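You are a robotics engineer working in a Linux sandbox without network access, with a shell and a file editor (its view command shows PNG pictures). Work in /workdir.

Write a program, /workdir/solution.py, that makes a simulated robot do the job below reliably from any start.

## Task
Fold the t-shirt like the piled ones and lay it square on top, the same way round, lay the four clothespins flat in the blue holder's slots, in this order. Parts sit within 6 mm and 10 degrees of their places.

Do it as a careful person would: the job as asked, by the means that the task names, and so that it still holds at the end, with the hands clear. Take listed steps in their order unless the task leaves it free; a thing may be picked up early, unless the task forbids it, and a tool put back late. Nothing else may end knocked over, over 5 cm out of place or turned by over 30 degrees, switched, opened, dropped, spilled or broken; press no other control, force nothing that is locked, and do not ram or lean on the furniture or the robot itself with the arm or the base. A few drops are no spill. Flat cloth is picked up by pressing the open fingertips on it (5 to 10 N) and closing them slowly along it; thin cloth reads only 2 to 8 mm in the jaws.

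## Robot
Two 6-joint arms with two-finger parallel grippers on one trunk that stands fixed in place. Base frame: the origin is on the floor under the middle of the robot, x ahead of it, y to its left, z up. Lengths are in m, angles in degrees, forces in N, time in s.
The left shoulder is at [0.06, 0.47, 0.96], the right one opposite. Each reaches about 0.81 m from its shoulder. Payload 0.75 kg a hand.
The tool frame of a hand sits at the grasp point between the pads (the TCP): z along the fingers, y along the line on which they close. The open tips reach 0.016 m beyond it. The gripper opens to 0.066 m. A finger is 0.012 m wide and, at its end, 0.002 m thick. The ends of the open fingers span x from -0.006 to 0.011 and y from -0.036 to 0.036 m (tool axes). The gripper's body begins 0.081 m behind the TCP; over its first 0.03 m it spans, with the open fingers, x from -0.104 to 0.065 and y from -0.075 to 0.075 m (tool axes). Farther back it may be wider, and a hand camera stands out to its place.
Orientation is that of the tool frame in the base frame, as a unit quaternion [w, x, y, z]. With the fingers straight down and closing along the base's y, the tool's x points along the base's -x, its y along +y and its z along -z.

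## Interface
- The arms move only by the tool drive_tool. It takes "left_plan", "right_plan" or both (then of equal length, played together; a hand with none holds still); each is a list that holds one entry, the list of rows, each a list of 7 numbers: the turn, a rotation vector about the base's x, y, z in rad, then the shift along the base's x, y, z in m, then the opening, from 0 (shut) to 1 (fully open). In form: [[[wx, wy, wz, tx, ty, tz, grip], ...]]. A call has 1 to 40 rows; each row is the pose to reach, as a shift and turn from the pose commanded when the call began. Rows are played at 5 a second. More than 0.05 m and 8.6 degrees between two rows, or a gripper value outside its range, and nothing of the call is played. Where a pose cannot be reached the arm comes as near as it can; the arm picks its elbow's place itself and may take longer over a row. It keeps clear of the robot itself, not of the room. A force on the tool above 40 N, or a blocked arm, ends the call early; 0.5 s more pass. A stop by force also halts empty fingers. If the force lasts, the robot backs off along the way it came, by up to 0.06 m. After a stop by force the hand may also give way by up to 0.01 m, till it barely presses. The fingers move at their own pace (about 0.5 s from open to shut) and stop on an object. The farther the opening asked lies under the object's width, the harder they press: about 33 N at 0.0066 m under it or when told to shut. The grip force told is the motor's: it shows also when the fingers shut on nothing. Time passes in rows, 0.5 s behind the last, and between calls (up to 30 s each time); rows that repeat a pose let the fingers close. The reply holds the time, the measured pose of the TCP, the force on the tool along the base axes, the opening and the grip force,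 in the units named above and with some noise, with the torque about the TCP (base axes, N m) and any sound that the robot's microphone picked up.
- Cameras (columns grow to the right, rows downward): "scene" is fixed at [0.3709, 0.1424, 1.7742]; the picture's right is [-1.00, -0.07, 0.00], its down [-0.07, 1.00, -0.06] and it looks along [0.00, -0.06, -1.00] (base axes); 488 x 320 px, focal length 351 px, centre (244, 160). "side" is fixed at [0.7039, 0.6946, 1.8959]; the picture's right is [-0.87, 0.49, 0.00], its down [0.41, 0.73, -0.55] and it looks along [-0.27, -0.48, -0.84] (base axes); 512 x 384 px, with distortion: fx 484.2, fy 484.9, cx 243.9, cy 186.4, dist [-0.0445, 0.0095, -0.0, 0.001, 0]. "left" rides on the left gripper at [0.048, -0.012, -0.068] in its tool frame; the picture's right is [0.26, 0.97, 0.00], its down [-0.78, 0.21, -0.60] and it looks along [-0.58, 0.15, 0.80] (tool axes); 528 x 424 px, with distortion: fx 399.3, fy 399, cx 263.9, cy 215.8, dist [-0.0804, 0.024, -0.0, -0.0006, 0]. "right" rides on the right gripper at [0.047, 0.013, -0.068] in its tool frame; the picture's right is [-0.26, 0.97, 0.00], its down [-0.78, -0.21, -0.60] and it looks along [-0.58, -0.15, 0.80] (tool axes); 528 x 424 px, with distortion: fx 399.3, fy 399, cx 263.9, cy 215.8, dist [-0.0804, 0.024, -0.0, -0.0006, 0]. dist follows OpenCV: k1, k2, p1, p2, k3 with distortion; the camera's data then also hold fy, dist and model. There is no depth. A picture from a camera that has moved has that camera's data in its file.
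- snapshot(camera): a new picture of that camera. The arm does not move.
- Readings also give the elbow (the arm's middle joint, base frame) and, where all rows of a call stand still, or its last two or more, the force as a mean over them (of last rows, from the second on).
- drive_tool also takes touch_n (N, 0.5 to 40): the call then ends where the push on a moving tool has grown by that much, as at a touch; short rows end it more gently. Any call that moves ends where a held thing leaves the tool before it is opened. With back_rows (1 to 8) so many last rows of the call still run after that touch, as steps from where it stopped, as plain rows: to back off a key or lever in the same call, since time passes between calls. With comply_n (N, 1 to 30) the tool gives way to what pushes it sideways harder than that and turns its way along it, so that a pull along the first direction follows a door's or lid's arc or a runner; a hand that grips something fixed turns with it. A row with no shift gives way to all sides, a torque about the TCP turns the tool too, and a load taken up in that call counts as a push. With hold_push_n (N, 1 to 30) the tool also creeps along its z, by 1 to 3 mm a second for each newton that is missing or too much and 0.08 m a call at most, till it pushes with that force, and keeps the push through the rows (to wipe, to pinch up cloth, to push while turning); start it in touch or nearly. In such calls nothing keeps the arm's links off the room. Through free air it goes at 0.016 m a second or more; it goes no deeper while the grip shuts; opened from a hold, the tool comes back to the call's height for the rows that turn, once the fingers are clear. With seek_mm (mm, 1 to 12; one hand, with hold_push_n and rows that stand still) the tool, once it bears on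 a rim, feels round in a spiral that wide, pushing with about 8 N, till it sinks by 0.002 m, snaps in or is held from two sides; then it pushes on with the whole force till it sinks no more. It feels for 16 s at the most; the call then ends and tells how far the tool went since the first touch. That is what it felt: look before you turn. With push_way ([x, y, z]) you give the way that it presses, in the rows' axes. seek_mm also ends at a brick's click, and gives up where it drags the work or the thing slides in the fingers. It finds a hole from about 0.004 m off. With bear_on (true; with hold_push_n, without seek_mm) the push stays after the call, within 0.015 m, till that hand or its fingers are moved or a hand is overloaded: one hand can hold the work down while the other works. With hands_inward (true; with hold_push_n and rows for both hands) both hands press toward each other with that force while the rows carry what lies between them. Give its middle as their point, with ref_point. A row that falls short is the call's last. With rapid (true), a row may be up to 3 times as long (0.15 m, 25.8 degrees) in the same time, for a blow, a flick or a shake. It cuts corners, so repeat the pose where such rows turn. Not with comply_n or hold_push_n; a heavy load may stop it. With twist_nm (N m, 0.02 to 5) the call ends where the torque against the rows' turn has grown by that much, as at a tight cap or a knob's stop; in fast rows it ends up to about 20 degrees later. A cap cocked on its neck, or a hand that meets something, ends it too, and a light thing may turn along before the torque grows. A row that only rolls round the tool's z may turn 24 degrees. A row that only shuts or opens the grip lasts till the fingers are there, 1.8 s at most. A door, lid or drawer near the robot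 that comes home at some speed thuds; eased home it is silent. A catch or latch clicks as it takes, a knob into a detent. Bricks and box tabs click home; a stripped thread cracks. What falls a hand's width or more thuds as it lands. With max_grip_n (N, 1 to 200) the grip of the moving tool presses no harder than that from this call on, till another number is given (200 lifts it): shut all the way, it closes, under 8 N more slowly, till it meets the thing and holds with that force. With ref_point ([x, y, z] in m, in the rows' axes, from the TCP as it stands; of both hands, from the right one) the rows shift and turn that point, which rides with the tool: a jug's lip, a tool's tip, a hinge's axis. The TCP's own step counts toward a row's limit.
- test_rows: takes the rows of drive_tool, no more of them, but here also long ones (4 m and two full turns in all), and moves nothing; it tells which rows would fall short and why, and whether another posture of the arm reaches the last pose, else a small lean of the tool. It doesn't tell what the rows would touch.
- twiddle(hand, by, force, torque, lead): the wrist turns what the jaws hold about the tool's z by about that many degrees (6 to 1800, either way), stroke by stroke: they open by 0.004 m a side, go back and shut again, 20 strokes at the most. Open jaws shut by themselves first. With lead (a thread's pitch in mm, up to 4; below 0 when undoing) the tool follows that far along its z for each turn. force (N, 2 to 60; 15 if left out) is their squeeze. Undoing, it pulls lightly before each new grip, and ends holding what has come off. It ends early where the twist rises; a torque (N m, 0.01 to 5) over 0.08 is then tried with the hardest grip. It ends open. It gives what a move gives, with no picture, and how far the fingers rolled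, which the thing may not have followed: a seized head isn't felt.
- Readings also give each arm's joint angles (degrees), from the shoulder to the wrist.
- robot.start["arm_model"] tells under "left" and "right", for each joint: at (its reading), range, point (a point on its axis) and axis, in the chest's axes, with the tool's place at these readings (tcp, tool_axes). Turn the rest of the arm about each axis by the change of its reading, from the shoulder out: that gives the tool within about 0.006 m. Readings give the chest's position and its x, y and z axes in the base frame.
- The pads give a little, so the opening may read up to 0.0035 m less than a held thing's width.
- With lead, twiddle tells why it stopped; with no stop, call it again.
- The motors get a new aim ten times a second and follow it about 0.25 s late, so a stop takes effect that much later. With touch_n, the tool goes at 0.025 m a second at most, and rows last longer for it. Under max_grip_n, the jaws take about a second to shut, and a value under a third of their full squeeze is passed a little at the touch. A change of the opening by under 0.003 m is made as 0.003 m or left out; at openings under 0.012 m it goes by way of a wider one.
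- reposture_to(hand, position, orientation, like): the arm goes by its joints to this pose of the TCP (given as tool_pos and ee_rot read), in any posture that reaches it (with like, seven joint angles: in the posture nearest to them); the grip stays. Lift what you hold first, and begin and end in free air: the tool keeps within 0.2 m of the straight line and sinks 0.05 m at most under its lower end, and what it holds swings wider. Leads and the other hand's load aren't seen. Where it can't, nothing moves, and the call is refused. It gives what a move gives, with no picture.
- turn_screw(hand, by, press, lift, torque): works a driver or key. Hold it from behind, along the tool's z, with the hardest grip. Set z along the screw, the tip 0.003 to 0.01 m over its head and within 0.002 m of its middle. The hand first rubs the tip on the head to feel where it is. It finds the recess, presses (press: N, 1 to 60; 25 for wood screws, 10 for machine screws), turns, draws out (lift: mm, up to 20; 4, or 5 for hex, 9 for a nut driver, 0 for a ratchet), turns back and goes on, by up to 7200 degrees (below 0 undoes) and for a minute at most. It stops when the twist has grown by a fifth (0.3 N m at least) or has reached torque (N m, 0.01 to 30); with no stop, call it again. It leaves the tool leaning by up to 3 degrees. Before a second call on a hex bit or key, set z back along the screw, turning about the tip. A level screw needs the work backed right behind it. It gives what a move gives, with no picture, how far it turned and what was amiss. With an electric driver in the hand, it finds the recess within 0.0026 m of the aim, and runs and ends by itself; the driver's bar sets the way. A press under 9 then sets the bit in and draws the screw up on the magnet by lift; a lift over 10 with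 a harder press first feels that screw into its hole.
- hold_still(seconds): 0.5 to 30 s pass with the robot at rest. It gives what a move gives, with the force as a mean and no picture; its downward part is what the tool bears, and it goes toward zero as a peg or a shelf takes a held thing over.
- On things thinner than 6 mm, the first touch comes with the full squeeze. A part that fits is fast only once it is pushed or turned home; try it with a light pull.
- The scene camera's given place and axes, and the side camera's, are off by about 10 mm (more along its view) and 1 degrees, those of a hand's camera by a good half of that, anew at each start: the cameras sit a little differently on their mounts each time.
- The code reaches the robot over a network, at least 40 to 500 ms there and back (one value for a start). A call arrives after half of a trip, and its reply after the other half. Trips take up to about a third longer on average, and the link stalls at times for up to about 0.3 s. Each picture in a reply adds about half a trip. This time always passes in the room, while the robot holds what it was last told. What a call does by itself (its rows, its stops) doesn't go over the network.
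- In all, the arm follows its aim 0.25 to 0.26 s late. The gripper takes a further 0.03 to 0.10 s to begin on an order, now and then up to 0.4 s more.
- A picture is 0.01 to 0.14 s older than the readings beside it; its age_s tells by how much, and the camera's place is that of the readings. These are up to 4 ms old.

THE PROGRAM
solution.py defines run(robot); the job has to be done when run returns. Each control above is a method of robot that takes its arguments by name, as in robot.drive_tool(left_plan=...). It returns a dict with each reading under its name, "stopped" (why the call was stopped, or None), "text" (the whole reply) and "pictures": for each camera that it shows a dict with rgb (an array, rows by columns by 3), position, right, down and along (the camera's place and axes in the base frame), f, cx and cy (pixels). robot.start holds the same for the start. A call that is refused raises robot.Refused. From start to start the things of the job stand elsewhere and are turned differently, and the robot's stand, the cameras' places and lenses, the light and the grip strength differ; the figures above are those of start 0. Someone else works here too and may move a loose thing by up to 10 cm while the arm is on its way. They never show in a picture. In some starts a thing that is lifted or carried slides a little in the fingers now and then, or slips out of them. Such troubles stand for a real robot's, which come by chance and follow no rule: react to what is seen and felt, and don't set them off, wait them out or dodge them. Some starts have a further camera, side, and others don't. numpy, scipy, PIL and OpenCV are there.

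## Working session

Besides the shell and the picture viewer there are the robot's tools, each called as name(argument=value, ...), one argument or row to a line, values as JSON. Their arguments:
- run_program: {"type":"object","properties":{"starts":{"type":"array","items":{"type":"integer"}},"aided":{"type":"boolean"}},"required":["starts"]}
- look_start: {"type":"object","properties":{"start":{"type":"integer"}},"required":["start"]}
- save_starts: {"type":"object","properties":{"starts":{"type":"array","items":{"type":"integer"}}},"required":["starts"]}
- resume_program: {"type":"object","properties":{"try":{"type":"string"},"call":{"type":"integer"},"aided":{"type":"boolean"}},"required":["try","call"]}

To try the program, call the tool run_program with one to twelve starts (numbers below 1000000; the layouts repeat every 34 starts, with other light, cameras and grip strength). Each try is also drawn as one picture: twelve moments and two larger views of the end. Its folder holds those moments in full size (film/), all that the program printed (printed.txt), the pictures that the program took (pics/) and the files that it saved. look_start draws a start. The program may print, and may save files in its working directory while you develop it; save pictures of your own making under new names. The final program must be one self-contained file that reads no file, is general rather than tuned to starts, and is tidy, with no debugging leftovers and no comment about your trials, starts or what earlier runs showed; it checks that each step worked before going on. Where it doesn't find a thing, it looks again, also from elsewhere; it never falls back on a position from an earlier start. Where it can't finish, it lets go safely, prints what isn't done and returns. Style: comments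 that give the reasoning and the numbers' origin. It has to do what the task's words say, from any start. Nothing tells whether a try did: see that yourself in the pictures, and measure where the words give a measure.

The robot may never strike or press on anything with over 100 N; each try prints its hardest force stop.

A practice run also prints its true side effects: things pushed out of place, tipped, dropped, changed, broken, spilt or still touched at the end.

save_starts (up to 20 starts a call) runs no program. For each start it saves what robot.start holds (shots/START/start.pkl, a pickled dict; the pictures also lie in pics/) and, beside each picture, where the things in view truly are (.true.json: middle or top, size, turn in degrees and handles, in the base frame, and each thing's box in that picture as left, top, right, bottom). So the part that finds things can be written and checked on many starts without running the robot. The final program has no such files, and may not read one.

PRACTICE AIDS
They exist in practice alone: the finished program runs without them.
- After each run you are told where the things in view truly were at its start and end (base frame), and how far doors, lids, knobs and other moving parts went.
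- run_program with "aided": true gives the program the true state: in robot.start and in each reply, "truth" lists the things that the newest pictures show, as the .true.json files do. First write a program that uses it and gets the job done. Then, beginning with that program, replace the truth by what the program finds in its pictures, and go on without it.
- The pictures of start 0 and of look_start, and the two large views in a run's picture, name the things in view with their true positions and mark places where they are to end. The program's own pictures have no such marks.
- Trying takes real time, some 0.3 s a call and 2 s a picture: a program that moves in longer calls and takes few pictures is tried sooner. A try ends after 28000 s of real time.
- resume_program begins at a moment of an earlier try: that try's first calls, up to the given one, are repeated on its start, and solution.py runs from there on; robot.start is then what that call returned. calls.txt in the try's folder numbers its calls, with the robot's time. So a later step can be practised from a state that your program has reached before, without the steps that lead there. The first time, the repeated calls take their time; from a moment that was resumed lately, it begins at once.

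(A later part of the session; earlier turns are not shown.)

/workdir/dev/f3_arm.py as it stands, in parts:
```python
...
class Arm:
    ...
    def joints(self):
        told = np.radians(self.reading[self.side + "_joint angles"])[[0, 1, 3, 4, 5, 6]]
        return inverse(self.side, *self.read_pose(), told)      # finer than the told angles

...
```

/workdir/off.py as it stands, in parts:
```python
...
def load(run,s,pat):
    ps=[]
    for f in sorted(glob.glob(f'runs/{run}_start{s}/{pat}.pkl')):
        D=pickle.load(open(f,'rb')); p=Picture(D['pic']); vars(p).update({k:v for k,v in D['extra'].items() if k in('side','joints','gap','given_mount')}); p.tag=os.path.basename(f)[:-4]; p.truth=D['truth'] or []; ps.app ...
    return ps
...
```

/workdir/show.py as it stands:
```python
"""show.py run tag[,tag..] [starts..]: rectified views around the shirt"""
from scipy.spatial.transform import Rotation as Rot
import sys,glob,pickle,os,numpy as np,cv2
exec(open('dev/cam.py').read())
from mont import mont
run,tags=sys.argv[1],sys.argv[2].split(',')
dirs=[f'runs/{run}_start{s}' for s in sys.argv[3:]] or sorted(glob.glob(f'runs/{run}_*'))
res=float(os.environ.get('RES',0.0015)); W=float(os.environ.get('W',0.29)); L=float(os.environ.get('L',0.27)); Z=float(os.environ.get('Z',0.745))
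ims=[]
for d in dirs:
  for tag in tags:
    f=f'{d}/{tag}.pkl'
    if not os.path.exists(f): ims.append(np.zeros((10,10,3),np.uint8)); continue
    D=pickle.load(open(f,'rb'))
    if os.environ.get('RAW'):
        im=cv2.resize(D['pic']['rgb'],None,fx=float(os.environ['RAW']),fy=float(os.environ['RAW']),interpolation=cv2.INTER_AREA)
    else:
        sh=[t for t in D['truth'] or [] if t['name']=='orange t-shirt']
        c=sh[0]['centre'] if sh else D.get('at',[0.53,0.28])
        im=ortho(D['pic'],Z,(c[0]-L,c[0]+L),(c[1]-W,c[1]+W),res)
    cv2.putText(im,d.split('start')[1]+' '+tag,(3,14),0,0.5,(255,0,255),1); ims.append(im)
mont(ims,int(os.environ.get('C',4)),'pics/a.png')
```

View /workdir/pics/f0.png

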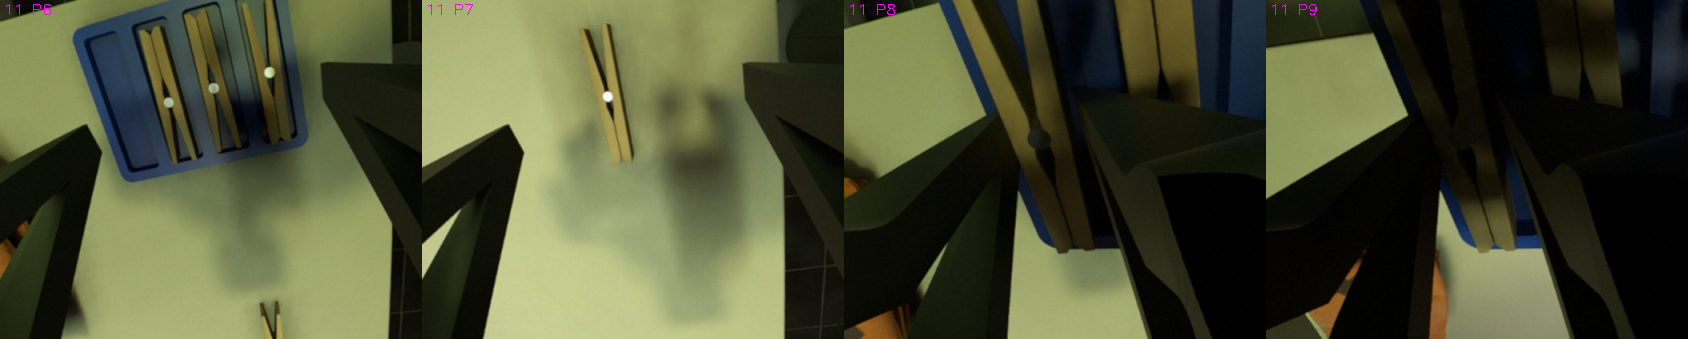

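View /workdir/pics/a.png

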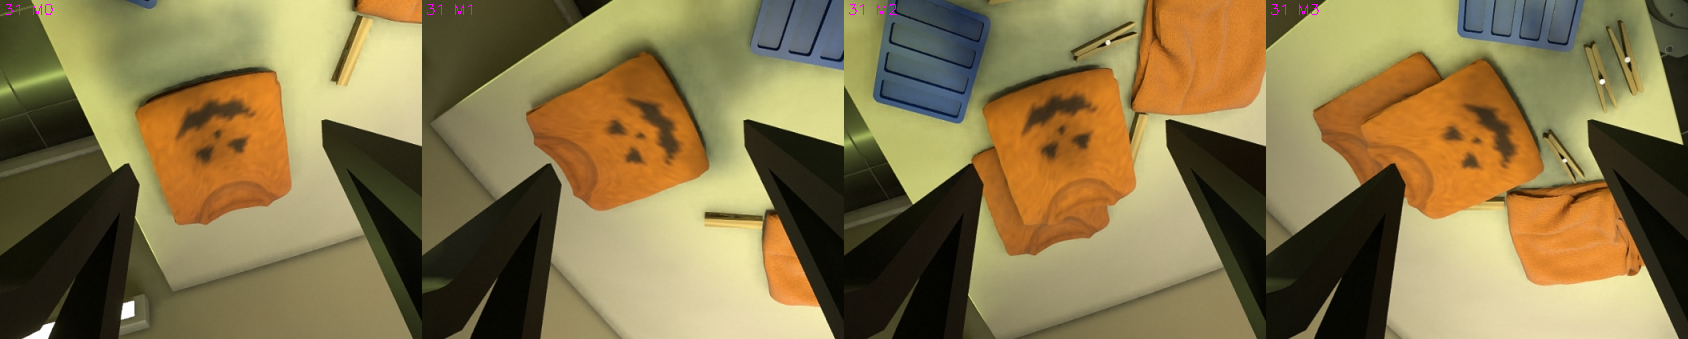

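```bash
cd /workdir; cat dev/f3_arm.py dev/f6_survey.py dev/f9_run.py; python3 - <<'E'
import pickle,numpy as np
np.set_printoptions(suppress=True,precision=1,linewidth=200)
J=pickle.load(open('runs/032_start11/joints.pkl','rb'))
# last puts
idx=[i for i,j in enumerate(J) if j['side']=='right']
out=[]
for i in idx[-120:]:
    j=J[i]
    if j['n']<=2 and np.linalg.norm(j['d'])<0.02: out.append(f"{i} d={j['d']*1000} miss={j['miss']*1000} F={j['F']}")
print('\n'.join(out[-32:]))
E
```

```text
# ---------------------------------------------------------------- arms

# Both arms, from robot.start["arm_model"]: the shoulder turns and pitches, the elbow
# pitches, the wrist rolls, pitches and rolls. The rolls of the left arm are mirrored.
SHOULDER = {"left": np.array([0.06, 0.47, 0.96]), "right": np.array([0.06, -0.47, 0.96])}
MIRROR = {"left": -1.0, "right": 1.0}
UPPER_ARM, FOREARM, HAND = np.array([0.06, 0.0, 0.3]), 0.3, 0.2
SHOULDER_STOP, ROLL_STOP = np.radians([70, 175])
# By test_rows, the gripper's body (0.09 behind the fingertips) meets the trunk if its middle comes nearer than this x.
TRUNK = 0.24


def forward(side, q):
    """Fingertip and tool axes at six joint angles."""
    m = MIRROR[side]
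    upper = about_z(m * q[0]) @ about_y(q[1])
    fore = upper @ about_y(q[2])
    R = fore @ about_z(m * q[3]) @ about_y(q[4]) @ about_z(m * q[5])
    return SHOULDER[side] + upper @ UPPER_ARM + fore[:, 2] * FOREARM + R @ (TIP + HAND * UP), R


def inverse(side, tip, R, near):
    """Joint angles for a pose, with the elbow up and the wrist's two rolls close to those of `near`."""
    m = MIRROR[side]
    wrist = tip - R @ (TIP + HAND * UP) - SHOULDER[side]
    swing, out = np.arctan2(wrist[1], wrist[0]), np.hypot(wrist[0], wrist[1])
    a, b, crook = np.linalg.norm(UPPER_ARM), FOREARM, np.arctan2(UPPER_ARM[0], UPPER_ARM[2])
    bend = np.arccos(np.clip((wrist @ wrist - a * a - b * b) / (2 * a * b), -1, 1))
    pitch = np.arctan2(out, wrist[2]) - np.arctan2(b * np.sin(bend), a + b * np.cos(bend)) - crook
    W = (about_z(swing) @ about_y(pitch + bend + crook) @ about_z(m * near[3])).T @ R
    # With the wrist straight to within a few degrees the pose says nothing of the forearm's roll: it stays.
    x, y = W[:2, 2]
    roll = np.arctan2(2 * x * y, x * x - y * y + max(0.06 ** 2 - x * x - y * y, 0)) / 2
    W = about_z(roll).T @ W
    nod = np.arctan2(W[0, 2], W[2, 2])
    W = about_y(nod).T @ W
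    last = near[5] + wrap(m * np.arctan2(W[1, 0], W[0, 0]) - near[5], 2 * np.pi)
    return np.array([m * swing, pitch, bend + crook, near[3] + m * roll, nod, last])


# Friction makes each joint stop short of its command by about this much, in the way it last moved.
DEAD_BAND = np.radians([0.35, 0.58, 0.42, 0.22, 0.22, 0.35])
ROW_STEP, ROW_TURN = 0.036, 6.5        # leaves room under drive_tool's 0.05 m and 8.6 degrees for the above


class Arm:
    """One arm, moved in true fingertip poses: its joints' errors and friction are allowed for."""

    def __init__(self, robot, side, reading):
        self.robot, self.side = robot, side
        self.reading = reading         # the newest readings, shared by both arms
        self.grip = float(np.clip(self.gap / FULL_GAP, 0, 1))
        self.offsets = np.zeros(6)     # true minus read joint angles
        self.shift = np.zeros(3)       # true minus told place of the shoulder
        self.slack = np.zeros(6)       # how far each joint's command is ahead of the joint
        self.mount = None              # the hand camera's place and axes in the tool frame, once calibrated

    @property
    def gap(self):
        return self.reading[self.side + "_finger_gap"]

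    @property
    def force(self):
        return np.array(self.reading[self.side + "_contact_force"])

    def read_pose(self):
        w, x, y, z = self.reading[self.side + "_ee_rot"]
        R = Rotation.from_quat([x, y, z, w]).as_matrix()
        return np.array(self.reading[self.side + "_tool_pos"]) + R @ TIP, R

    @property
    def joints(self):
        told = np.radians(self.reading[self.side + "_joint angles"])[[0, 1, 3, 4, 5, 6]]
        return inverse(self.side, *self.read_pose(), told)      # finer than the told angles

    def pose_at(self, q):
        """The true pose at read joint angles."""
        tip, R = forward(self.side, q + self.offsets)
        return tip + self.shift, R

    def joints_at(self, tip, R, near):
        return inverse(self.side, tip - self.shift, R, near + self.offsets) - self.offsets

    @property
    def tip(self):
        return self.pose_at(self.joints)[0]

    @property
    def axes(self):
        return self.pose_at(self.joints)[1]

    def away(self, point):
        """The heading from the shoulder to a point."""
        return heading_of(point - SHOULDER[self.side])

    def distance(self, point):
        return apart(point, SHOULDER[self.side])

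    def easy_yaw(self, point, yaw):
        """Of `yaw` and its opposite, the one that keeps the last joint far from its stops."""
        return self.away(point) + wrap(yaw - self.away(point), 180)

    def spare(self, tip, R):
        """How far a pose is from the arm's limits: the full stretch, low down the shoulder's stop, and the trunk."""
        wrist = tip - R @ (TIP + HAND * UP) - SHOULDER[self.side] - self.shift
        out, height = np.hypot(wrist[..., 0], wrist[..., 1]), wrist[..., 2]
        elbow = about_y(SHOULDER_STOP + self.offsets[1]) @ UPPER_ARM
        low = elbow[0] + np.sqrt(np.maximum(FOREARM ** 2 - (height - elbow[2]) ** 2, 0)) - 0.004 - out
        high = np.linalg.norm(UPPER_ARM) + FOREARM - 0.008 - np.hypot(out, height)
        return np.minimum(np.where(height < 0.09, low, high), tip[..., 0] - 0.09 * R[0, 2] - TRUNK)

    def first_reachable(self, poses, margin=0.015):
        """The first of some poses with this much to spare, else the one with the most."""
        return max(poses, key=lambda pose: min(self.spare(*pose), margin))

    def reaching(self, tip, R):
        """This pose, its fingers swung as little as it takes toward the slant that reaches farthest out, or in."""
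        farthest = tipped(64, self.away(tip) if tip[0] > TRUNK + 0.06 or self.distance(tip) > 0.58 else 180) @ -UP
        axis = np.cross(R[:, 2], farthest)
        swing = axis / max(np.linalg.norm(axis), 1e-9) * np.arctan2(np.linalg.norm(axis), R[:, 2] @ farthest)
        return self.first_reachable([(tip, turn(swing * share) @ R) for share in np.linspace(0, 1, 65)], 0.012)

    def rows_for(self, poses, grips):
        """drive_tool's rows for true poses; the joint commands and slack that they end on; where each joint last turned."""
        q, slack, rows = self.joints, self.slack, []
        tip0, R0 = forward(self.side, q + slack)
        last, last_R, turned_at = tip0 - R0 @ TIP, R0, q
        for pose, opening in zip(poses, grips):
            goal = self.joints_at(*pose, q)
            ahead = np.where(abs(goal - q) > np.radians(0.04), np.sign(goal - q) * DEAD_BAND, slack)
            turned_at = np.where(ahead * slack <= 0, q, turned_at)
            q, slack = goal, ahead
            tip, R = forward(self.side, q + slack)
            # Where friction or a joint's stop asks for more than one row may do, later rows catch up.
            step, swing = tip - R @ TIP - last, rotvec(R @ last_R.T)
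            last = last + step * min(1, 0.048 / max(np.linalg.norm(step), 1e-9))
            last_R = turn(swing * min(1, np.radians(8.3) / max(np.linalg.norm(swing), 1e-9))) @ last_R
            rows.append([*rotvec(last_R @ R0.T), *(last - tip0 + R0 @ TIP), opening])
        return rows, (q + slack, slack, turned_at)

    def note_slack(self, command, slack, turned_at):
        """A joint that has clearly moved on trails by its whole dead band; any other by what is left over."""
        moving = (self.joints - turned_at) * np.sign(slack) > np.radians(0.3)
        self.slack = np.where(moving, slack, np.clip(command - self.joints, -DEAD_BAND, DEAD_BAND))

    def send(self, rows, **options):
        return play({self: rows}, **options)

    def move(self, way, grip=None, pace=1.0, **options):
        return move({self: way}, grip, pace, **options)

    def set_gap(self, gap, **options):
        """Open or shut the jaws where they are. A call may end early as cloth shifts in them, so it is repeated."""
        for _ in range(3):
            if self.send([[0] * 6 + [min(gap / FULL_GAP, 1)]] * 2, **options):
                break

    def lower(self, tip, R, heights):
        """Down to these heights over a pose, a call each: every step takes out the last one's error
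        without a joint having to turn back."""
        for height in heights:
            self.move([(tip + UP * height, R)])

    def travel(self, tip, R, grip=None):
        """Through free air by the joints, which keeps the wrist's rolls off their stops, and not lower than need be."""
        # Of the wrist's two postures, the one that nods forward leads on to far and high poses without a half turn.
        postures = [self.joints_at(tip, R, np.radians([0, 0, 0, roll, 0, 0])) for roll in (0, 50, -50)]
        start, goal = self.joints, max(postures, key=lambda q: q[4] > 0 and abs(q[5]) < ROLL_STOP)
        way, floor = [], min(self.tip[2], tip[2])
        for share in np.linspace(0, 1, int(np.degrees(abs(goal - start)).max() / 12) + 2)[1:]:
            point, axes = self.pose_at(start + (goal - start) * share)
            way.append((np.r_[point[:2], max(point[2], floor)], axes))
        return self.move(way, grip)

    def rise(self, height):
        """Straight up to at least this height over the table."""
        tip = np.r_[self.tip[:2], TABLE + height]
        if tip[2] > self.tip[2] + 0.005:
            self.move([self.reaching(tip, self.axes)])

    def park(self):
        """Out of the other arm's way and of the cameras' view."""
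        self.rise(0.14)
        self.travel(SHOULDER[self.side] + [0.26, -0.02 * MIRROR[self.side], 0.06], tool_axes(0), 1.0)

    def look(self):
        """A new picture from the hand camera, placed where the camera truly is."""
        self.reading.update(self.robot.snapshot(camera=self.side))
        picture = Picture(self.reading["pictures"][self.side])
        tip, R = self.read_pose()
        picture.side, picture.joints, picture.gap = self.side, self.joints, self.gap
        picture.given_mount = R.T @ (picture.place - tip) + TIP, R.T @ picture.axes
        if self.mount:
            picture.place, picture.axes = self.camera_at(picture.joints)
            picture.hidden = finger_mask(picture, self.mount, self.gap)
        return picture

    def camera_at(self, q):
        tip, R = self.pose_at(q)
        return tip + R @ (self.mount[0] - TIP), R @ self.mount[1]

    def view(self, spot, distance, yaw, lean=-15, grip=1.0):
        """A picture that shows a spot from this distance, in the part that the open fingers leave free.

        The spot lies 25 degrees off the fingers' way, so a lean of -25 looks straight down.
        """
        camera = self.mount[0] - TIP if self.mount else np.array([0.045, 0.012 * MIRROR[self.side], -0.084])
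        sight = camera + ([0.006, 0, 0] - camera) * distance / 0.093       # between the fingertips, just short of them
        choice = [tipped(more, self.away(spot)) @ tool_axes(yaw, lean) for more in sorted(range(-30, 61, 2), key=abs)]
        self.travel(*self.first_reachable([(spot - R @ sight, R) for R in choice], 0.02), grip)
        return self.look()


def play(plans, **options):
    """Play each arm's rows of turn, shift and opening together. True if they ran to their end."""
    lead = next(iter(plans))
    lead.reading.update(lead.robot.drive_tool(
        **{arm.side + "_plan": [np.array(rows, float).tolist()] for arm, rows in plans.items()}, **options))
    for arm, rows in plans.items():
        arm.grip = float(rows[-1][6])
        if lead.reading["stopped"]:
            arm.slack = np.zeros(6)    # a stop sets the command to where the tool got
    return not lead.reading["stopped"]


def move(ways, grip=None, pace=1.0, **options):
    """Take arms through poses (tip, axes) in step and in straight lines; the opening goes evenly to `grip`."""
    poses = {arm: [(arm.tip, arm.axes)] for arm in ways}
    for goals in zip(*ways.values()):
        legs = [(arm, *poses[arm][-1], *goal) for arm, goal in zip(ways, goals)]
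        n = 1
        for _, tip0, R0, tip, R in legs:
            swing = np.linalg.norm(rotvec(R @ R0.T))
            rows = max((np.linalg.norm(tip - tip0) + TIP[2] * swing) / ROW_STEP, np.degrees(swing) / ROW_TURN)
            n = max(n, int(rows / pace) + 1)
        for arm, tip0, R0, tip, R in legs:
            poses[arm] += [(tip0 + (tip - tip0) * k / n, blend(R0, R, k / n)) for k in range(1, n + 1)]
    count = len(next(iter(poses.values())))
    grips = {arm: np.linspace(arm.grip, arm.grip if grip is None else grip, count) for arm in ways}
    for first in range(1, count, 40):
        plans = {arm: arm.rows_for(poses[arm][first:first + 40], grips[arm][first:]) for arm in ways}
        if not play({arm: rows for arm, (rows, _) in plans.items()}, **options):
            return False
        for arm, (_, end) in plans.items():
            arm.note_slack(*end)
    return True
# ---------------------------------------------------------------- the survey

# Views of the flat shirt as (u, v, distance, yaw, lean). They differ widely in the wrist's three
# angles, which is what tells the joints' offsets apart.
SHIRT_VIEWS = {
    "left": [(0.2, 0, 0.42, -15, -10), (0.25, 0.1, 0.3, -60, 0), (0.1, -0.05, 0.3, -90, -20),
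             (0.3, -0.17, 0.25, -20, 20), (0.28, 0.1, 0.3, 60, 0), (0.02, 0.12, 0.2, 80, -10)],
    "right": [(0.2, -0.1, 0.45, 45, 10), (0.3, -0.2, 0.3, 40, 25), (0.2, -0.1, 0.45, 80, 10),
              (0.05, -0.12, 0.3, 130, 0), (0.02, -0.16, 0.2, 50, 0)]}

# Views that between them cover the table on the shirt's right, as (u, v, yaw).
TABLE_VIEWS = [(0.02, -0.3, 10), (0.3, -0.45, 20), (0.02, -0.48, 0), (0.2, -0.28, 40), (0.25, -0.55, -10),
               (0.05, -0.4, 90), (0.15, -0.55, 90), (0.2, -0.4, -40), (0.1, -0.12, 60), (-0.08, -0.36, 45)]


def survey_shirt(robot, left, right):
    """Find the flat shirt and calibrate both arms on it. Returns its frame."""
    right.park()
    left.park()
    pictures = [Picture(robot.snapshot(camera="scene")["pictures"]["scene"])]
    for spot in ([0.45, 0.3], [0.5, 0.0], [0.65, 0.45], None):
        if shirt := find_shirt(pictures):
            break
        if spot is None:
            raise Unfinished("no flat shirt found")
        pictures.append(left.view(np.array([*spot, TABLE]), 0.45, -30, 0))
    pictures = []
    for arm in (right, left):
        pictures += [arm.view(shirt(u, v), *how) for u, v, *how in SHIRT_VIEWS[arm.side]]
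        arm.park()
    shirt, misses = calibrate([left, right], pictures, shirt)
    if np.median(misses) > 0.008:      # a good fit leaves about 0.002 rad
        raise Unfinished("the shirt's outline does not fit the pictures")
    return shirt


def scan(right, shirt):
    """Look at the table from one place after another. Yields all pictures so far after each."""
    pictures = []
    for u, v, yaw in TABLE_VIEWS:
        right.rise(0.14)
        pictures.append(right.view(shirt(u, v), 0.4, yaw, -8))
        yield pictures


def pins_in(pictures):
    """All pins that the pictures show, each as the newest picture has it."""
    pins = []
    for picture in pictures[::-1]:
        if not hasattr(picture, "pins"):
            picture.pins = find_pins(picture, picture.on_plane([[264, 170]], TABLE)[0], 0.32)
        pins += [pin for pin in picture.pins if not nearest(pins, pin.origin, 0.018)]
    return pins


class Scene:
    """Where the things were last seen: the flat shirt, the pile, the holder and the pins outside it."""

    def __init__(self, right, shirt):
        self.right, self.shirt, self.pile = right, shirt, None
        for pictures in scan(right, shirt):
            self.pile = self.pile or find_pile(pictures, shirt)
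            self.holder, self.loose = find_holder(pictures), pins_in(pictures)
            if self.pile and self.holder and len(self.loose) >= 4:
                break
        if not self.pile or not self.holder:
            raise Unfinished("the pile or the holder was not found")
        self.measure_pile()

    def measure_pile(self, heights=(PILE_RIM,)):
        """Fit the pile's frame to two views of it. The edges that face away from the camera show best."""
        self.right.rise(0.16)
        pictures = [self.right.view(self.pile(-0.04, 0, PILE_TOP), 0.36, self.pile.yaw + yaw, -20) for yaw in (0, 75)]
        self.pile = fit_outline(pictures, "cloth", self.pile, PILE, heights, gate=0.04)
        return self.pile
# ---------------------------------------------------------------- the job

def stand_clear(arms):
    """Set down what the hands hold, open them and park them."""
    for arm in arms:
        if arm.gap < 0.022 and arm.tip[2] > TABLE + 0.11:
            arm.move([arm.reaching(np.r_[arm.tip[:2], TABLE + 0.09], arm.axes)], touch_n=15)
    for arm in arms:
        arm.set_gap(max(arm.gap, 0.035))
    for arm in arms:
        arm.park()


def run(robot):
    reading = dict(robot.start)
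    left, right = arms = Arm(robot, "left", reading), Arm(robot, "right", reading)
    try:
        scene = Scene(right, survey_shirt(robot, left, right))
        folding, pins = Folding(left, right, scene), Pins(right, scene)
        pins.clear_away(folding.work_areas())
        right.park()
    except (Unfinished, robot.Refused) as reason:
        print(f"Neither the shirt nor the clothespins are done: {reason}")
        return stand_clear(arms)
    for step, what in ((folding.fold_and_lay, "The shirt is not folded onto the pile"),
                       (folding.return_pile, "The pile is not back in its place"),
                       (pins.fill_holder, "The clothespins are not done")):
        try:
            step()
        except (Unfinished, robot.Refused) as reason:
            print(f"{what}: {reason}")
        stand_clear(arms)
249 d=[ -0.1  -1.8 -11.4] miss=[ 0.3 -0.1 -0.5] F=[-0.2 -0.1  2.5]
250 d=[-0.3  0.1 -6.5] miss=[-3.  -0.5 -1.4] F=[-2.4 -0.1  1. ]
251 d=[ 3.   0.5 -3.6] miss=[ 0.1 -1.   0.7] F=[-1.  -0.9  1.6]
252 d=[-0.1  1.  -3.7] miss=[2.5 1.2 0.8] F=[-0.4 -0.6  1.2]
255 d=[ -5.7 -12.5   8.4] miss=[ 1.5 -1.8  1.1] F=[-3.2 -3.7 -0.5]
258 d=[ -3.2   1.8 -17.6] miss=[-1.6  1.1  2.2] F=[ 0.3 -0.3  0.8]
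259 d=[  1.6  -1.1 -16.2] miss=[ 0.9 -0.6  0.3] F=[-0.5 -0.1  1.2]
260 d=[-0.9  0.6 -9.3] miss=[-0.   1.   1.4] F=[-0.1 -0.1  1.7]
261 d=[ 0.  -1.  -6.4] miss=[-0.6 -0.2 -0.9] F=[-0.1 -0.1  1.1]
264 d=[ -0.3   1.1 -12.4] miss=[-3.1  4.1  3.9] F=[-0.4  0.3  2. ]
265 d=[  3.1  -4.1 -13.9] miss=[ 1.7 -0.2  0.7] F=[-3.6 -1.8  0.7]
266 d=[-1.7  0.2 -7.7] miss=[-1.5  0.7 -0.8] F=[0.1 0.1 1.7]
267 d=[ 1.5 -0.7 -4.2] miss=[ 1.6 -0.7  0.8] F=[-3.5 -1.   1.6]
268 d=[-1.6  0.7 -3.8] miss=[0.4 1.3 0.2] F=[0.4 0.2 0. ]
274 d=[ -0.9   5.  -16.4] miss=[-0.1  1.7  4.3] F=[-3.5 -4.8  1.5]
275 d=[  0.1  -1.7 -18.3] miss=[-1.1 -1.   0.8] F=[0.9 0.8 0.8]
276 d=[ 1.1  1.  -9.8] miss=[ 0.5  1.2 -0. ] F=[-3.8 -4.4  1.7]
277 d=[-0.5 -1.2 -5. ] miss=[ 0.4 -0.9 -0.5] F=[0.2 0.5 0.8]
280 d=[  0.   -2.8 -15.1] miss=[0.3 1.4 2.7] F=[1.1 0.  0.9]
281 d=[ -0.3  -1.4 -12.7] miss=[-1.2  0.4  0.3] F=[0.1 0.4 1.1]
282 d=[ 1.2 -0.4 -7.3] miss=[-2.2  0.5 -0.2] F=[-3.  -1.9 -0.1]
283 d=[ 2.2 -0.5 -4.8] miss=[-0.6 -1.2 -0.7] F=[0.5 0.1 1.5]
284 d=[ 0.6  1.2 -2.3] miss=[-0.5  0.7 -1.1] F=[ 0.8 -1.   1.4]
285 d=[-0.3 -1.5  4.2] miss=[-2.9 -0.4 -2.4] F=[ 0.   0.6 -2.9]
286 d=[1.  0.1 4.7] miss=[-3.4 -2.  -4.1] F=[ 4.2  2.7 -4.9]
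287 d=[3.6 2.5 6.4] miss=[-0.   1.5 -0.4] F=[ 0.1  0.4 -5.5]
288 d=[-1.2 -3.3  1.6] miss=[-0.9 -0.7 -2.2] F=[ 4.2  2.2 -4.2]
289 d=[1.3 1.6 4.3] miss=[-0.1  0.7 -0.8] F=[ 0.8  0.1 -4.4]
293 d=[0.  0.  5.6] miss=[-0.3  2.5  0. ] F=[ 1.6  0.8 -3.3]
300 d=[0.  0.  5.8] miss=[-1.6  1.3  0.4] F=[ 1.   1.3 -3.7]
312 d=[0.  0.  8.8] miss=[-0.9 -0.7 -1. ] F=[-0.1  0.5 -1.4]
324 d=[0.  0.  8.4] miss=[-1.   0.  -0.8] F=[ 0.7  0.  -2.6]
```

```bash
cd /workdir; for r in 030 031 032; do for d in runs/${r}_start*; do echo "$(basename $d) $(grep -h ' lower ' $d/log.txt | tail -1 | sed 's/.*lower//') L/R pinches $(sed -n '/== L/,/== W/p' $d/log.txt | grep -c '^pinch') T $(sed -n '/== T/,/== M/p' $d/log.txt | grep '  fit' | sed -E 's/.*\) (\[[^]]*\] [0-9.]+).*/\1/' | tr '\n' ' ') W $(sed -n '/== W/,/== H/p' $d/log.txt | grep '  fit' | sed -E 's/.*\) (\[[^]]*\]) ([0-9.]+).*/\2/' | tr '\n' ' ') Y $(sed -n '/== Y/,/== E/p' $d/log.txt | grep '  fit' | sed -E 's/.*\) (\[[^]]*\]) ([0-9.]+).*/\2/' | tr '\n' ' ')"; done; done; cat dev/f5_find.py
```

```text
030_start14  [(15.0, -4.0, -3.0)] L/R pinches 4 T [226. 190.] 0.59 [233. 194.] 0.62  W 0.8 0.35 0.53 0.7 0.36 0.47  Y 0.33 
030_start19  [(6.8, 1.9, -3.0)] L/R pinches 4 T [225. 189.] 0.64 [235. 191.] 0.67  W 0.54 0.39 0.39 0.5 0.4 0.42 0.51 0.4 0.4  Y 0.25 
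030_start2  [(10.0, -0.5, -3.0)] L/R pinches 4 T [227. 196.] 0.63 [234. 199.] 0.57 [233. 197.] 0.58  W 0.71 0.36 0.46 0.62 0.36 0.47  Y 0.29 
030_start20  [(10.0, -0.5, -3.0)] L/R pinches 4 T [226. 185.] 0.55 [236. 185.] 0.64  W 0.72 0.39 0.5  Y 0.33 
030_start24  [(12.4, 5.1, -3.0)] L/R pinches 4 T [233. 187.] 0.6 [244. 189.] 0.6  W 0.68 0.38 0.48 0.67 0.38 0.44  Y 0.3 
030_start25  [(10.1, 2.8, -2.0)] L/R pinches 4 T [220. 185.] 0.64 [228. 187.] 0.66 [229. 184.] 0.66  W 0.79 0.36 0.55 0.8 0.32 0.57  Y 0.38 
030_start28  [(9.0, -0.5, -3.0)] L/R pinches 4 T [225. 195.] 0.44 [237. 192.] 0.53  W 0.68 0.38 0.55 0.63 0.4 0.51  Y 0.26 
030_start3  [(13.3, -0.7, -3.0)] L/R pinches 4 T [228. 199.] 0.54 [239. 194.] 0.52  W 0.7 0.4 0.47 0.83 0.38 0.56  Y 0.27 
030_start30  [(9.3, 3.9, -2.0)] L/R pinches 4 T [219. 191.] 0.67 [223. 195.] 0.68 [223. 195.] 0.68  W 0.7 0.4 0.42 0.73 0.4 0.5  Y 0.32 
030_start7  [(13.8, 6.6, -3.0)] L/R pinches 4 T [231. 196.] 0.61 [242. 203.] 0.59 [243. 200.] 0.65  W 0.89 0.34 0.51 0.85 0.34 0.59  Y 0.3 
030_start8  [(11.9, 8.9, -2.0)] L/R pinches 4 T [235. 196.] 0.43 [243. 199.] 0.6  W 0.78 0.37 0.54 0.64 0.37 0.54  Y 0.29 
030_start9  [(13.4, 5.1, -3.0)] L/R pinches 5 T [229. 193.] 0.62 [237. 196.] 0.61  W 0.84 0.38 0.62 0.78 0.42 0.54  Y 0.28 
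031_start14  [(9.3, -1.9, -2.0)] L/R pinches 4 T [224. 185.] 0.66 [232. 186.] 0.63  W 0.68 0.37 0.46 0.71 0.36 0.5  Y 0.35 
031_start19  [(10.6, 2.0, -2.0)] L/R pinches 4 T [227. 195.] 0.71 [234. 190.] 0.59  W 0.64 0.42 0.38 0.6 0.39 0.38 0.56 0.4 0.43  Y 0.32 
031_start2  [(48.6, -34.2, -4.0)] L/R pinches 4 T [221. 186.] 0.71 [233. 187.] 0.67  W 0.7 0.41 0.42 0.67 0.42 0.46  Y 0.28 
031_start20  [(11.0, 1.0, -2.0)] L/R pinches 4 T [225. 183.] 0.67 [237. 182.] 0.65  W 0.67 0.38 0.45  Y 0.36 
031_start24  [(10.2, 4.6, -3.0)] L/R pinches 4 T [224. 190.] 0.64 [232. 191.] 0.64  W 0.7 0.36 0.53 0.63 0.38 0.44  Y 0.29 
031_start25  [(10.0, 3.0, -3.0)] L/R pinches 4 T [225. 187.] 0.68 [232. 187.] 0.66  W 0.81 0.36 0.52 0.77 0.35 0.55  Y 0.3 
031_start28  [(9.0, 3.0, -2.0)] L/R pinches 4 T [226. 194.] 0.63 [235. 194.] 0.65  W 0.61 0.38 0.52 0.6 0.36 0.5  Y 0.35 
031_start3  [(12.8, 9.0, -3.0)] L/R pinches 4 T [232. 186.] 0.63 [240. 185.] 0.6  W 0.63 0.38 0.48 0.7 0.37 0.45  Y 0.36 
031_start30  [(13.3, 0.2, -3.0)] L/R pinches 4 T [224. 185.] 0.69 [233. 186.] 0.67  W 0.62 0.37 0.54 0.68 0.4 0.5  Y 0.34 
031_start7  [(12.8, 6.7, -3.0)] L/R pinches 4 T [230. 199.] 0.62 [237. 194.] 0.66  W 0.64 0.36 0.48 0.57 0.37 0.48  Y 0.35 
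031_start8  [(33.5, -22.3, -3.0)] L/R pinches 4 T [226. 200.] 0.62 [233. 198.] 0.63  W 0.58 0.35 0.47 0.58 0.4 0.45  Y 0.34 
031_start9  [(11.1, 3.8, -2.0)] L/R pinches 4 T [224. 182.] 0.68 [233. 185.] 0.65  W 0.69 0.39 0.46 0.75 0.39 0.52  Y 0.35 
032_start0  [(6.3, 1.0, -2.0)] L/R pinches 4 T [219. 196.] 0.66 [225. 194.] 0.64  W 0.58 0.38 0.46 0.7 0.36 0.55  Y 0.33 
032_start1  [(20.4, -5.2, -3.0)] L/R pinches 4 T [226. 190.] 0.53 [236. 186.] 0.58  W 0.73 0.33 0.64 0.63 0.34 0.58  Y 0.34 
032_start10  [(11.8, 7.9, -3.0)] L/R pinches 4 T [247. 187.] 0.66 [254. 189.] 0.6  W 0.58 0.37 0.49 0.75 0.4 0.48  Y 0.32 
032_start11  [(10.5, -2.4, -2.0)] L/R pinches 4 T [234. 190.] 0.58 [240. 189.] 0.55  W 0.58 0.35 0.55 0.61 0.34 0.47  Y 0.28 
032_start16  [(12.7, 8.9, -3.0)] L/R pinches 4 T [226. 187.] 0.69 [237. 187.] 0.66  W 0.95 0.4 0.64 0.66 0.39 0.58  Y 0.34 
032_start26  [(8.0, 2.9, -2.0)] L/R pinches 4 T [247. 184.] 0.64 [255. 182.] 0.67  W 0.53 0.37 0.46 0.58 0.37 0.49  Y 0.35 
032_start27  [(10.0, 3.0, -2.0)] L/R pinches 4 T [244. 188.] 0.66 [253. 189.] 0.72  W 0.72 0.4 0.48 0.75 0.41 0.57  Y 0.34 
032_start31  [(76.0, -48.0, -2.0)] L/R pinches 4 T [228. 191.] 0.53 [239. 189.] 0.53  W 0.77 0.39 0.44 0.82 0.41 0.4  Y 0.3 
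032_start32  [(10.4, -2.8, -2.0)] L/R pinches 4 T [236. 189.] 0.7 [245. 185.] 0.66  W 0.66 0.4 0.39 0.73 0.4 0.43  Y 0.34 
032_start4  [(11.0, 2.0, -3.0)] L/R pinches 4 T [231. 189.] 0.7 [246. 188.] 0.58  W 0.8 0.37 0.53 0.82 0.37 0.63  Y 0.31 
032_start5  [(10.1, -1.1, -3.0)] L/R pinches 4 T [238. 185.] 0.7 [248. 185.] 0.7  W 0.77 0.4 0.47 0.84 0.38 0.63  Y 0.32 
032_start6  [(12.9, 9.9, -2.0)] L/R pinches 4 T [222. 204.] 0.69 [230. 201.] 0.63  W 0.92 0.37 0.6  Y 0.31 
# ---------------------------------------------------------------- finding things

# Lengths and widths, measured in the hand camera's pictures. A pin's and a slot's u runs along
# them, the holder's across its slots, and the pile's toward the collars.
PIN, PIN_TOP = box(0.084, 0.016), 0.016
HOLDER, HOLDER_TOP = box(0.132, 0.106), 0.013
SLOT_PITCH, SLOT_FLOOR = 0.032, 0.006       # a slot leaves a pin 3 mm of play on every side
PILE = mirrored([(-0.112, 0.0), (-0.109, 0.06), (-0.102, 0.082), (-0.09, 0.088), (0.0, 0.0915), (0.088, 0.09),
                 (0.099, 0.065), (0.109, 0.048), (0.098, 0.02), (0.096, 0.0)])
PILE_TOP, PILE_RIM = 0.042, 0.03       # its height, and that of the upper shirt's rounded edge
WORKSPACE, WORKSPACE_HALF = Frame(0.5, 0.1, 0), 0.65       # a square that holds all the table within reach


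def match_shape(inside, outside, area, step, polygon, band, yaws):
    """How well a shape fits at each cell of a map round the frame `area`, and at each yaw.

    The score is the mean of `inside` within the shape plus that of `outside` in a band round it.
    Returns a function that gives the best frame and its score, and then strikes that place out.
    """
    plain = Frame(0, 0, 0)
    cells = plain.grid(np.linalg.norm(polygon, axis=1).max() + band + step, step)
    scores = []
    for yaw in yaws:
        off = signed_distance(Frame(0, 0, yaw).local(cells.reshape(-1, 3)), polygon).reshape(len(cells), -1)
        parts = (inside, off <= 0), (outside, (off > band / 3) & (off <= band))
        scores.append(sum(cv2.filter2D(image, -1, (part / part.sum()).astype(np.float32),
                                       borderType=cv2.BORDER_CONSTANT) for image, part in parts))
    best, which = np.max(scores, 0), np.argmax(scores, 0)
    places = area.grid(len(best) // 2 * step, step)

    def next_best():
        cell = np.unravel_index(best.argmax(), best.shape)
        frame, score = frame_at(places[cell], area.yaw + yaws[which[cell]]), float(best[cell])
        best[(abs(frame.local(places)) < abs(polygon).max(0) * 1.5).all(-1)] = -1
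        return frame, score

    return next_best


def evidence(pictures, kind, points):
    """A map that is 1 where the pictures show a kind of thing, -1 on bare table and 0 where neither is seen."""
    maps = [p.sample(p.kinds[kind] * 1.0 - (p.kinds["table"] & ~p.kinds[kind]), points) for p in pictures]
    return np.sum(maps, 0) / np.maximum(np.sum(np.abs(maps), 0), 1)


def fit_outline(pictures, kind, frame, polygon, heights, gate=0.025, reach=1.0, stretch=(0.0, 0.0)):
    """Move a frame till an upright prism in it has the outline that the pictures show within `reach` of it.

    `stretch` is the share by which the prism's length and width may differ. The frame that is returned
    has the fitted `outline`, and as `support` the length of it that is seen to fit to 4 mm.
    """
    rim = np.concatenate([[p.on_plane(p.rim(kind), TABLE + h) for h in heights] for p in pictures], 1)
    rim = rim[:, np.linalg.norm(frame.local(rim[0]), axis=1) < reach]

    def moved(x):
        fitted = frame.shifted(x[0], x[1], np.degrees(x[2]))
        fitted.outline = polygon * (1 + x[3:])
        return fitted

    def misses(fitted, rim):
        return np.min([signed_distance(fitted.local(level), fitted.outline) for level in rim], 0)

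    rim = rim[:, abs(misses(moved(np.zeros(5)), rim)) < gate]
    used = rim[:, thinned(np.arange(rim.shape[1]), 250)]
    doubt = np.r_[gate, gate, 0.15, np.maximum(stretch, 1e-4)]
    fitted = moved(robust_fit(lambda x: misses(moved(x), used), doubt, (gate * 0.6, gate * 0.25, 0.003)))
    fitting = rim[0, abs(misses(fitted, rim)) < 0.004]
    fitted.support = len(np.unique((fitting // 0.005), axis=0)) * 0.004    # a line runs about 4 mm through a 5 mm cell
    return fitted


def locate(pictures, kind, polygon, height, yaws, least, step=0.006, ignored=None):
    """The frame where a shape fits the pictures best, or None if its score is under `least`.

    A shape in full view scores 2. `ignored` is the frame of a flat shirt that is left out of the search.
    """
    points = WORKSPACE.grid(WORKSPACE_HALF, step, height)
    seen = evidence(pictures, kind, points)
    if ignored:
        seen[signed_distance(ignored.local(points.reshape(-1, 3)), SHIRT).reshape(seen.shape) < 0.02] = -1
    frame, score = match_shape(seen, -seen, WORKSPACE, step, polygon, 5 * step, yaws)()
    return frame if score > least else None


def find_shirt(pictures):
    """The flat shirt's frame, at the middle of its hem and pointing to its collar, or None."""
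    middle = np.array([0.22, 0.0])
    if frame := locate(pictures, "cloth", SHIRT - middle, RIM, range(-45, 46, 5), 0.8, 0.008):
        return fit_outline(pictures, "cloth", frame, SHIRT - middle, [RIM]).shifted(*-middle)


def find_pile(pictures, shirt):
    """The pile's rough frame, which may be the wrong way round, or None."""
    return locate(pictures, "cloth", PILE, PILE_RIM, range(-90, 90, 5), 1.45, ignored=shirt)


def find_holder(pictures):
    """The holder's frame, or None."""
    if frame := locate(pictures, "holder", HOLDER, 0.008, range(-90, 90, 6), 1.1, 0.004):
        return fit_outline(pictures, "holder", frame, HOLDER, [0.001, HOLDER_TOP])


def slots_of(holder):
    return [holder.shifted(SLOT_PITCH * k, 0, 90) for k in (-1.5, -0.5, 0.5, 1.5)]


def measure_pin(picture, pin, height):
    """The middle and axis of the wood round a frame, or None unless that has a pin's size."""
    step, length = 0.0005, np.ptp(PIN[:, 0])
    for _ in range(4):
        wood = picture.sample(picture.kinds["wood"], pin.grid(0.065, step, height + PIN_TOP / 2)) > 0.5
        line = np.linspace(-0.065, 0.065, len(wood))
        wood[:, abs(line) > 0.0155] = False
        rows = np.flatnonzero(wood.any(1))
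        rows = max(np.split(rows, np.flatnonzero(np.diff(rows) * step > 0.004) + 1), key=len)
        if wood[rows].sum() * step ** 2 < 0.0006:              # half of what a pin covers
            return None
        # Seen at a slant, an end's top or foot stands out beyond its place at half height.
        ends = line[rows[[0, -1]]]
        slant = abs(ends - pin.local(picture.place)[0]) / (picture.place[2] - TABLE - height)
        ends = ends + slant * [PIN_TOP / 2, -PIN_TOP / 2]
        if ends[1] - ends[0] > length + 0.008:                 # a neighbour touches one end: go by the other
            ends = ends[0] + [0, length] if -ends[0] < ends[1] else ends[1] - [length, 0]
            rows = rows[(line[rows] > ends[0] + 0.004) & (line[rows] < ends[1] - 0.004)]
        low, high = line[wood[rows].argmax(1)], -line[wood[rows, ::-1].argmax(1)]
        # Medians over each half are not misled by the end of a neighbour.
        back, front = (np.median(half) for half in np.array_split((low + high) / 2, 2))
        pin = pin.shifted(ends.mean(), (back + front) / 2, np.degrees(np.arctan2(front - back, length / 2)))
    straight = np.percentile(abs(low + high) / 2, 65) < 0.0025
    whole = abs(line[rows[[0, -1]]]).max() < 0.055 and len(rows) * step > length - 0.012
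    return pin if straight and whole and 0.01 < np.median(high - low) < 0.029 else None


def find_pins(picture, near, half, height=0.0):
    """Frames of the pins that show whole within `half` of a point, lying `height` above the table."""
    area, kinds = frame_at(near, 0), picture.kinds
    wood, clear = (picture.sample(mask, area.grid(half, 0.002, height + PIN_TOP / 2))
                   for mask in (kinds["wood"], grown(kinds["table"] | kinds["holder"], 5) & ~kinds["wood"]))
    next_best, pins = match_shape(wood, clear, area, 0.002, PIN, 0.014, range(-90, 90, 6)), []
    while (match := next_best())[1] > 1.25:
        pin = measure_pin(picture, match[0], height)
        if pin and not nearest(pins, pin.origin, 0.018):
            pins.append(pin)
    return pins
```

```bash
cd /workdir; for s in 031_start2 031_start8 032_start1 030_start2 030_start8; do echo $s; sed -n '/== M/,/== P/p' runs/$s/log.txt | grep -E "lower|SHORT|fit|==" | cut -c1-150; done; C=4 RAW=0.8 python3 show.py 031 M0,M1,M2,M3 2 8
```

```text
031_start2
== M
  fit (-0.4, 0.4, 0.1) [221. 183.] 0.8 [ 0.658 -0.131] -2.9
   SHORT right 0.021 [ 0.578 -0.057  0.781]  []
   SHORT right 0.043 [ 0.596 -0.068  0.84 ]  []
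  fit (8.5, -6.3, 0.5) [221. 183.] 0.48 [ 0.58  -0.064] -2.4
== Y
  fit (3.1, -1.9, -0.9) [449. 192.] 0.28 [0.356 0.169] 170.9
   SHORT left 0.025 [0.32 0.49 1.02]  []
   SHORT right 0.023 [ 0.32 -0.49  1.02]  []
== E
  centre (7.0, 1.2) pile (-79.5, 64.6, 1.0) believed (-2.0, -0.9, -0.4) lower [(48.2, -33.3, -3.0)]
== B
   SHORT right 0.026 [ 0.67  -0.137  0.794]  []
   SHORT right 0.046 [ 0.664 -0.112  0.84 ]  []
== F
  centre (9.0, 1.2) pile (1.6, 7.8, 2.0) believed (-1.9, -7.7, -1.4) lower [(48.6, -34.2, -4.0)]
== P
031_start8
== M
  fit (0.7, 1.0, 0.2) [221. 183.] 0.94 [ 0.669 -0.237] 10.0
   SHORT right 0.024 [ 0.543 -0.128  0.782]  []
   SHORT right 0.044 [ 0.564 -0.139  0.84 ]  []
  fit (13.4, -10.5, -1.2) [221. 183.] 0.5 [ 0.553 -0.137] 8.9
== Y
  fit (4.3, -1.3, 0.5) [449. 196.] 0.34 [0.356 0.178] 172.6
   SHORT left 0.029 [0.32 0.49 1.02]  []
   SHORT right 0.023 [ 0.32 -0.49  1.02]  []
== E
  centre (3.2, 1.6) pile (-99.7, 123.1, -2.9) believed (3.3, -3.4, 1.9) lower [(33.5, -22.3, -3.0)]
== B
   SHORT right 0.028 [ 0.681 -0.242  0.793]  []
   SHORT right 0.05 [ 0.677 -0.214  0.84 ]  []
== F
  centre (5.7, -2.7) pile (3.1, 19.9, -2.9) believed (-2.1, -20.1, 1.9) lower [(33.5, -22.3, -3.0)]
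== P
032_start1
== M
  fit (0.2, -0.2, -0.0) [221. 183.] 0.92 [ 0.613 -0.221] -9.7
   SHORT right 0.023 [ 0.501 -0.119  0.776]  []
   SHORT right 0.043 [ 0.522 -0.129  0.84 ]  []
  fit (11.5, -4.1, -1.5) [221. 183.] 0.9 [ 0.509 -0.126] -11.2
== Y
  fit (4.5, -1.3, -1.2) [449. 185.] 0.34 [0.358 0.168] 170.0
   SHORT left 0.024 [0.32 0.49 1.02]  []
== E
  centre (-12.0, 3.6) pile (-118.9, 74.2, -2.3) believed (0.4, 1.7, 0.8) lower [(20.5, -4.9, -2.0)]
== B
   SHORT right 0.028 [ 0.626 -0.23   0.789]  []
   SHORT right 0.045 [ 0.62  -0.203  0.84 ]  []
== F
  centre (-10.8, 3.0) pile (2.2, 0.6, -1.3) believed (-2.2, -0.6, -0.2) lower [(20.4, -5.2, -3.0)]
== P
030_start2
== M
  fit (0.7, 0.2, -0.0) [221. 183.] 0.78 [ 0.658 -0.13 ] -2.9
   SHORT right 0.023 [ 0.573 -0.047  0.779]  []
   SHORT right 0.048 [ 0.591 -0.061  0.84 ]  []
  fit (8.3, -6.9, -1.0) [221. 183.] 0.84 [ 0.579 -0.063] -4.0
== Y
  fit (3.7, 2.5, -1.4) [449. 189.] 0.29 [0.358 0.174] 167.2
   SHORT left 0.075 [0.704 0.007 0.875]  ['left n: row 3 (row 3: joint 2 at its end (1 is at the shoulder); short by 0.004 m and 1.0 degrees)']
   SHORT right 0.071 [ 0.692 -0.147  0.873]  ['left n: row 3 (row 3: joint 2 at its end (1 is at the shoulder); short by 0.004 m and 1.0 degrees)']
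   SHORT left 0.023 [0.685 0.009 0.9  ]  []
   SHORT right 0.024 [ 0.676 -0.142  0.9  ]  []
   SHORT left 0.023 [0.32 0.49 1.02]  []
== E
  centre (12.7, 5.7) pile (-79.9, 60.0, -0.1) believed (-1.8, 3.1, -1.0) lower [(9.0, 0.5, -2.0)]
== B
   SHORT right 0.024 [ 0.693 -0.136  0.792]  []
   SHORT right 0.042 [ 0.687 -0.113  0.84 ]  []
== F
  centre (13.8, 4.7) pile (1.9, 6.1, -0.1) believed (-1.9, -6.1, -1.0) lower [(10.0, -0.5, -3.0)]
== A
   SHORT right 0.024 [ 0.7   -0.126  0.832]  []
   SHORT right 0.032 [ 0.7   -0.126  0.802]  ['rightan: row 1 (row 1: joint 2 at its end (1 is at the shoulder); short by 0.011 m and 1.0 degrees)']
   SHORT right 0.027 [ 0.707 -0.143  0.81 ]  ['rightan: row 1 (row 1: joint 2 at its end (1 is at the shoulder); short by 0.008 m and 1.0 degrees)']
== G
  centre (13.8, 4.7) pile (1.9, 6.1, -0.1) believed (-1.9, -6.1, -1.0) lower [(10.0, -0.5, -3.0)]
030_start8
== M
  fit (1.3, -0.1, 0.2) [221. 183.] 0.96 [ 0.667 -0.237] 9.7
   SHORT right 0.022 [ 0.531 -0.137  0.782]  []
   SHORT right 0.046 [ 0.552 -0.144  0.84 ]  []
  fit (6.6, -3.6, -0.1) [221. 183.] 0.8 [ 0.534 -0.141] 9.6
== Y
  fit (7.0, 7.4, -1.4) [449. 184.] 0.29 [0.345 0.169] 172.0
   SHORT left 0.029 [0.32 0.49 1.02]  []
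   SHORT right 0.022 [ 0.32 -0.49  1.02]  []
== E
  centre (25.5, 17.8) pile (-113.0, 114.3, 0.5) believed (-0.3, 2.1, -0.4) lower [(13.7, 8.7, -3.0)]
== B
   SHORT right 0.043 [ 0.704 -0.196  0.84 ]  []
== F
  centre (24.7, 19.0) pile (8.1, 26.1, 0.5) believed (-8.3, -26.0, -0.4) lower [(12.7, 8.9, -2.0)]
== A
== G
  centre (26.2, 19.4) pile (23.4, 26.6, 1.5) believed (-24.1, -26.0, -1.4) lower [(11.9, 8.9, -2.0)]
```

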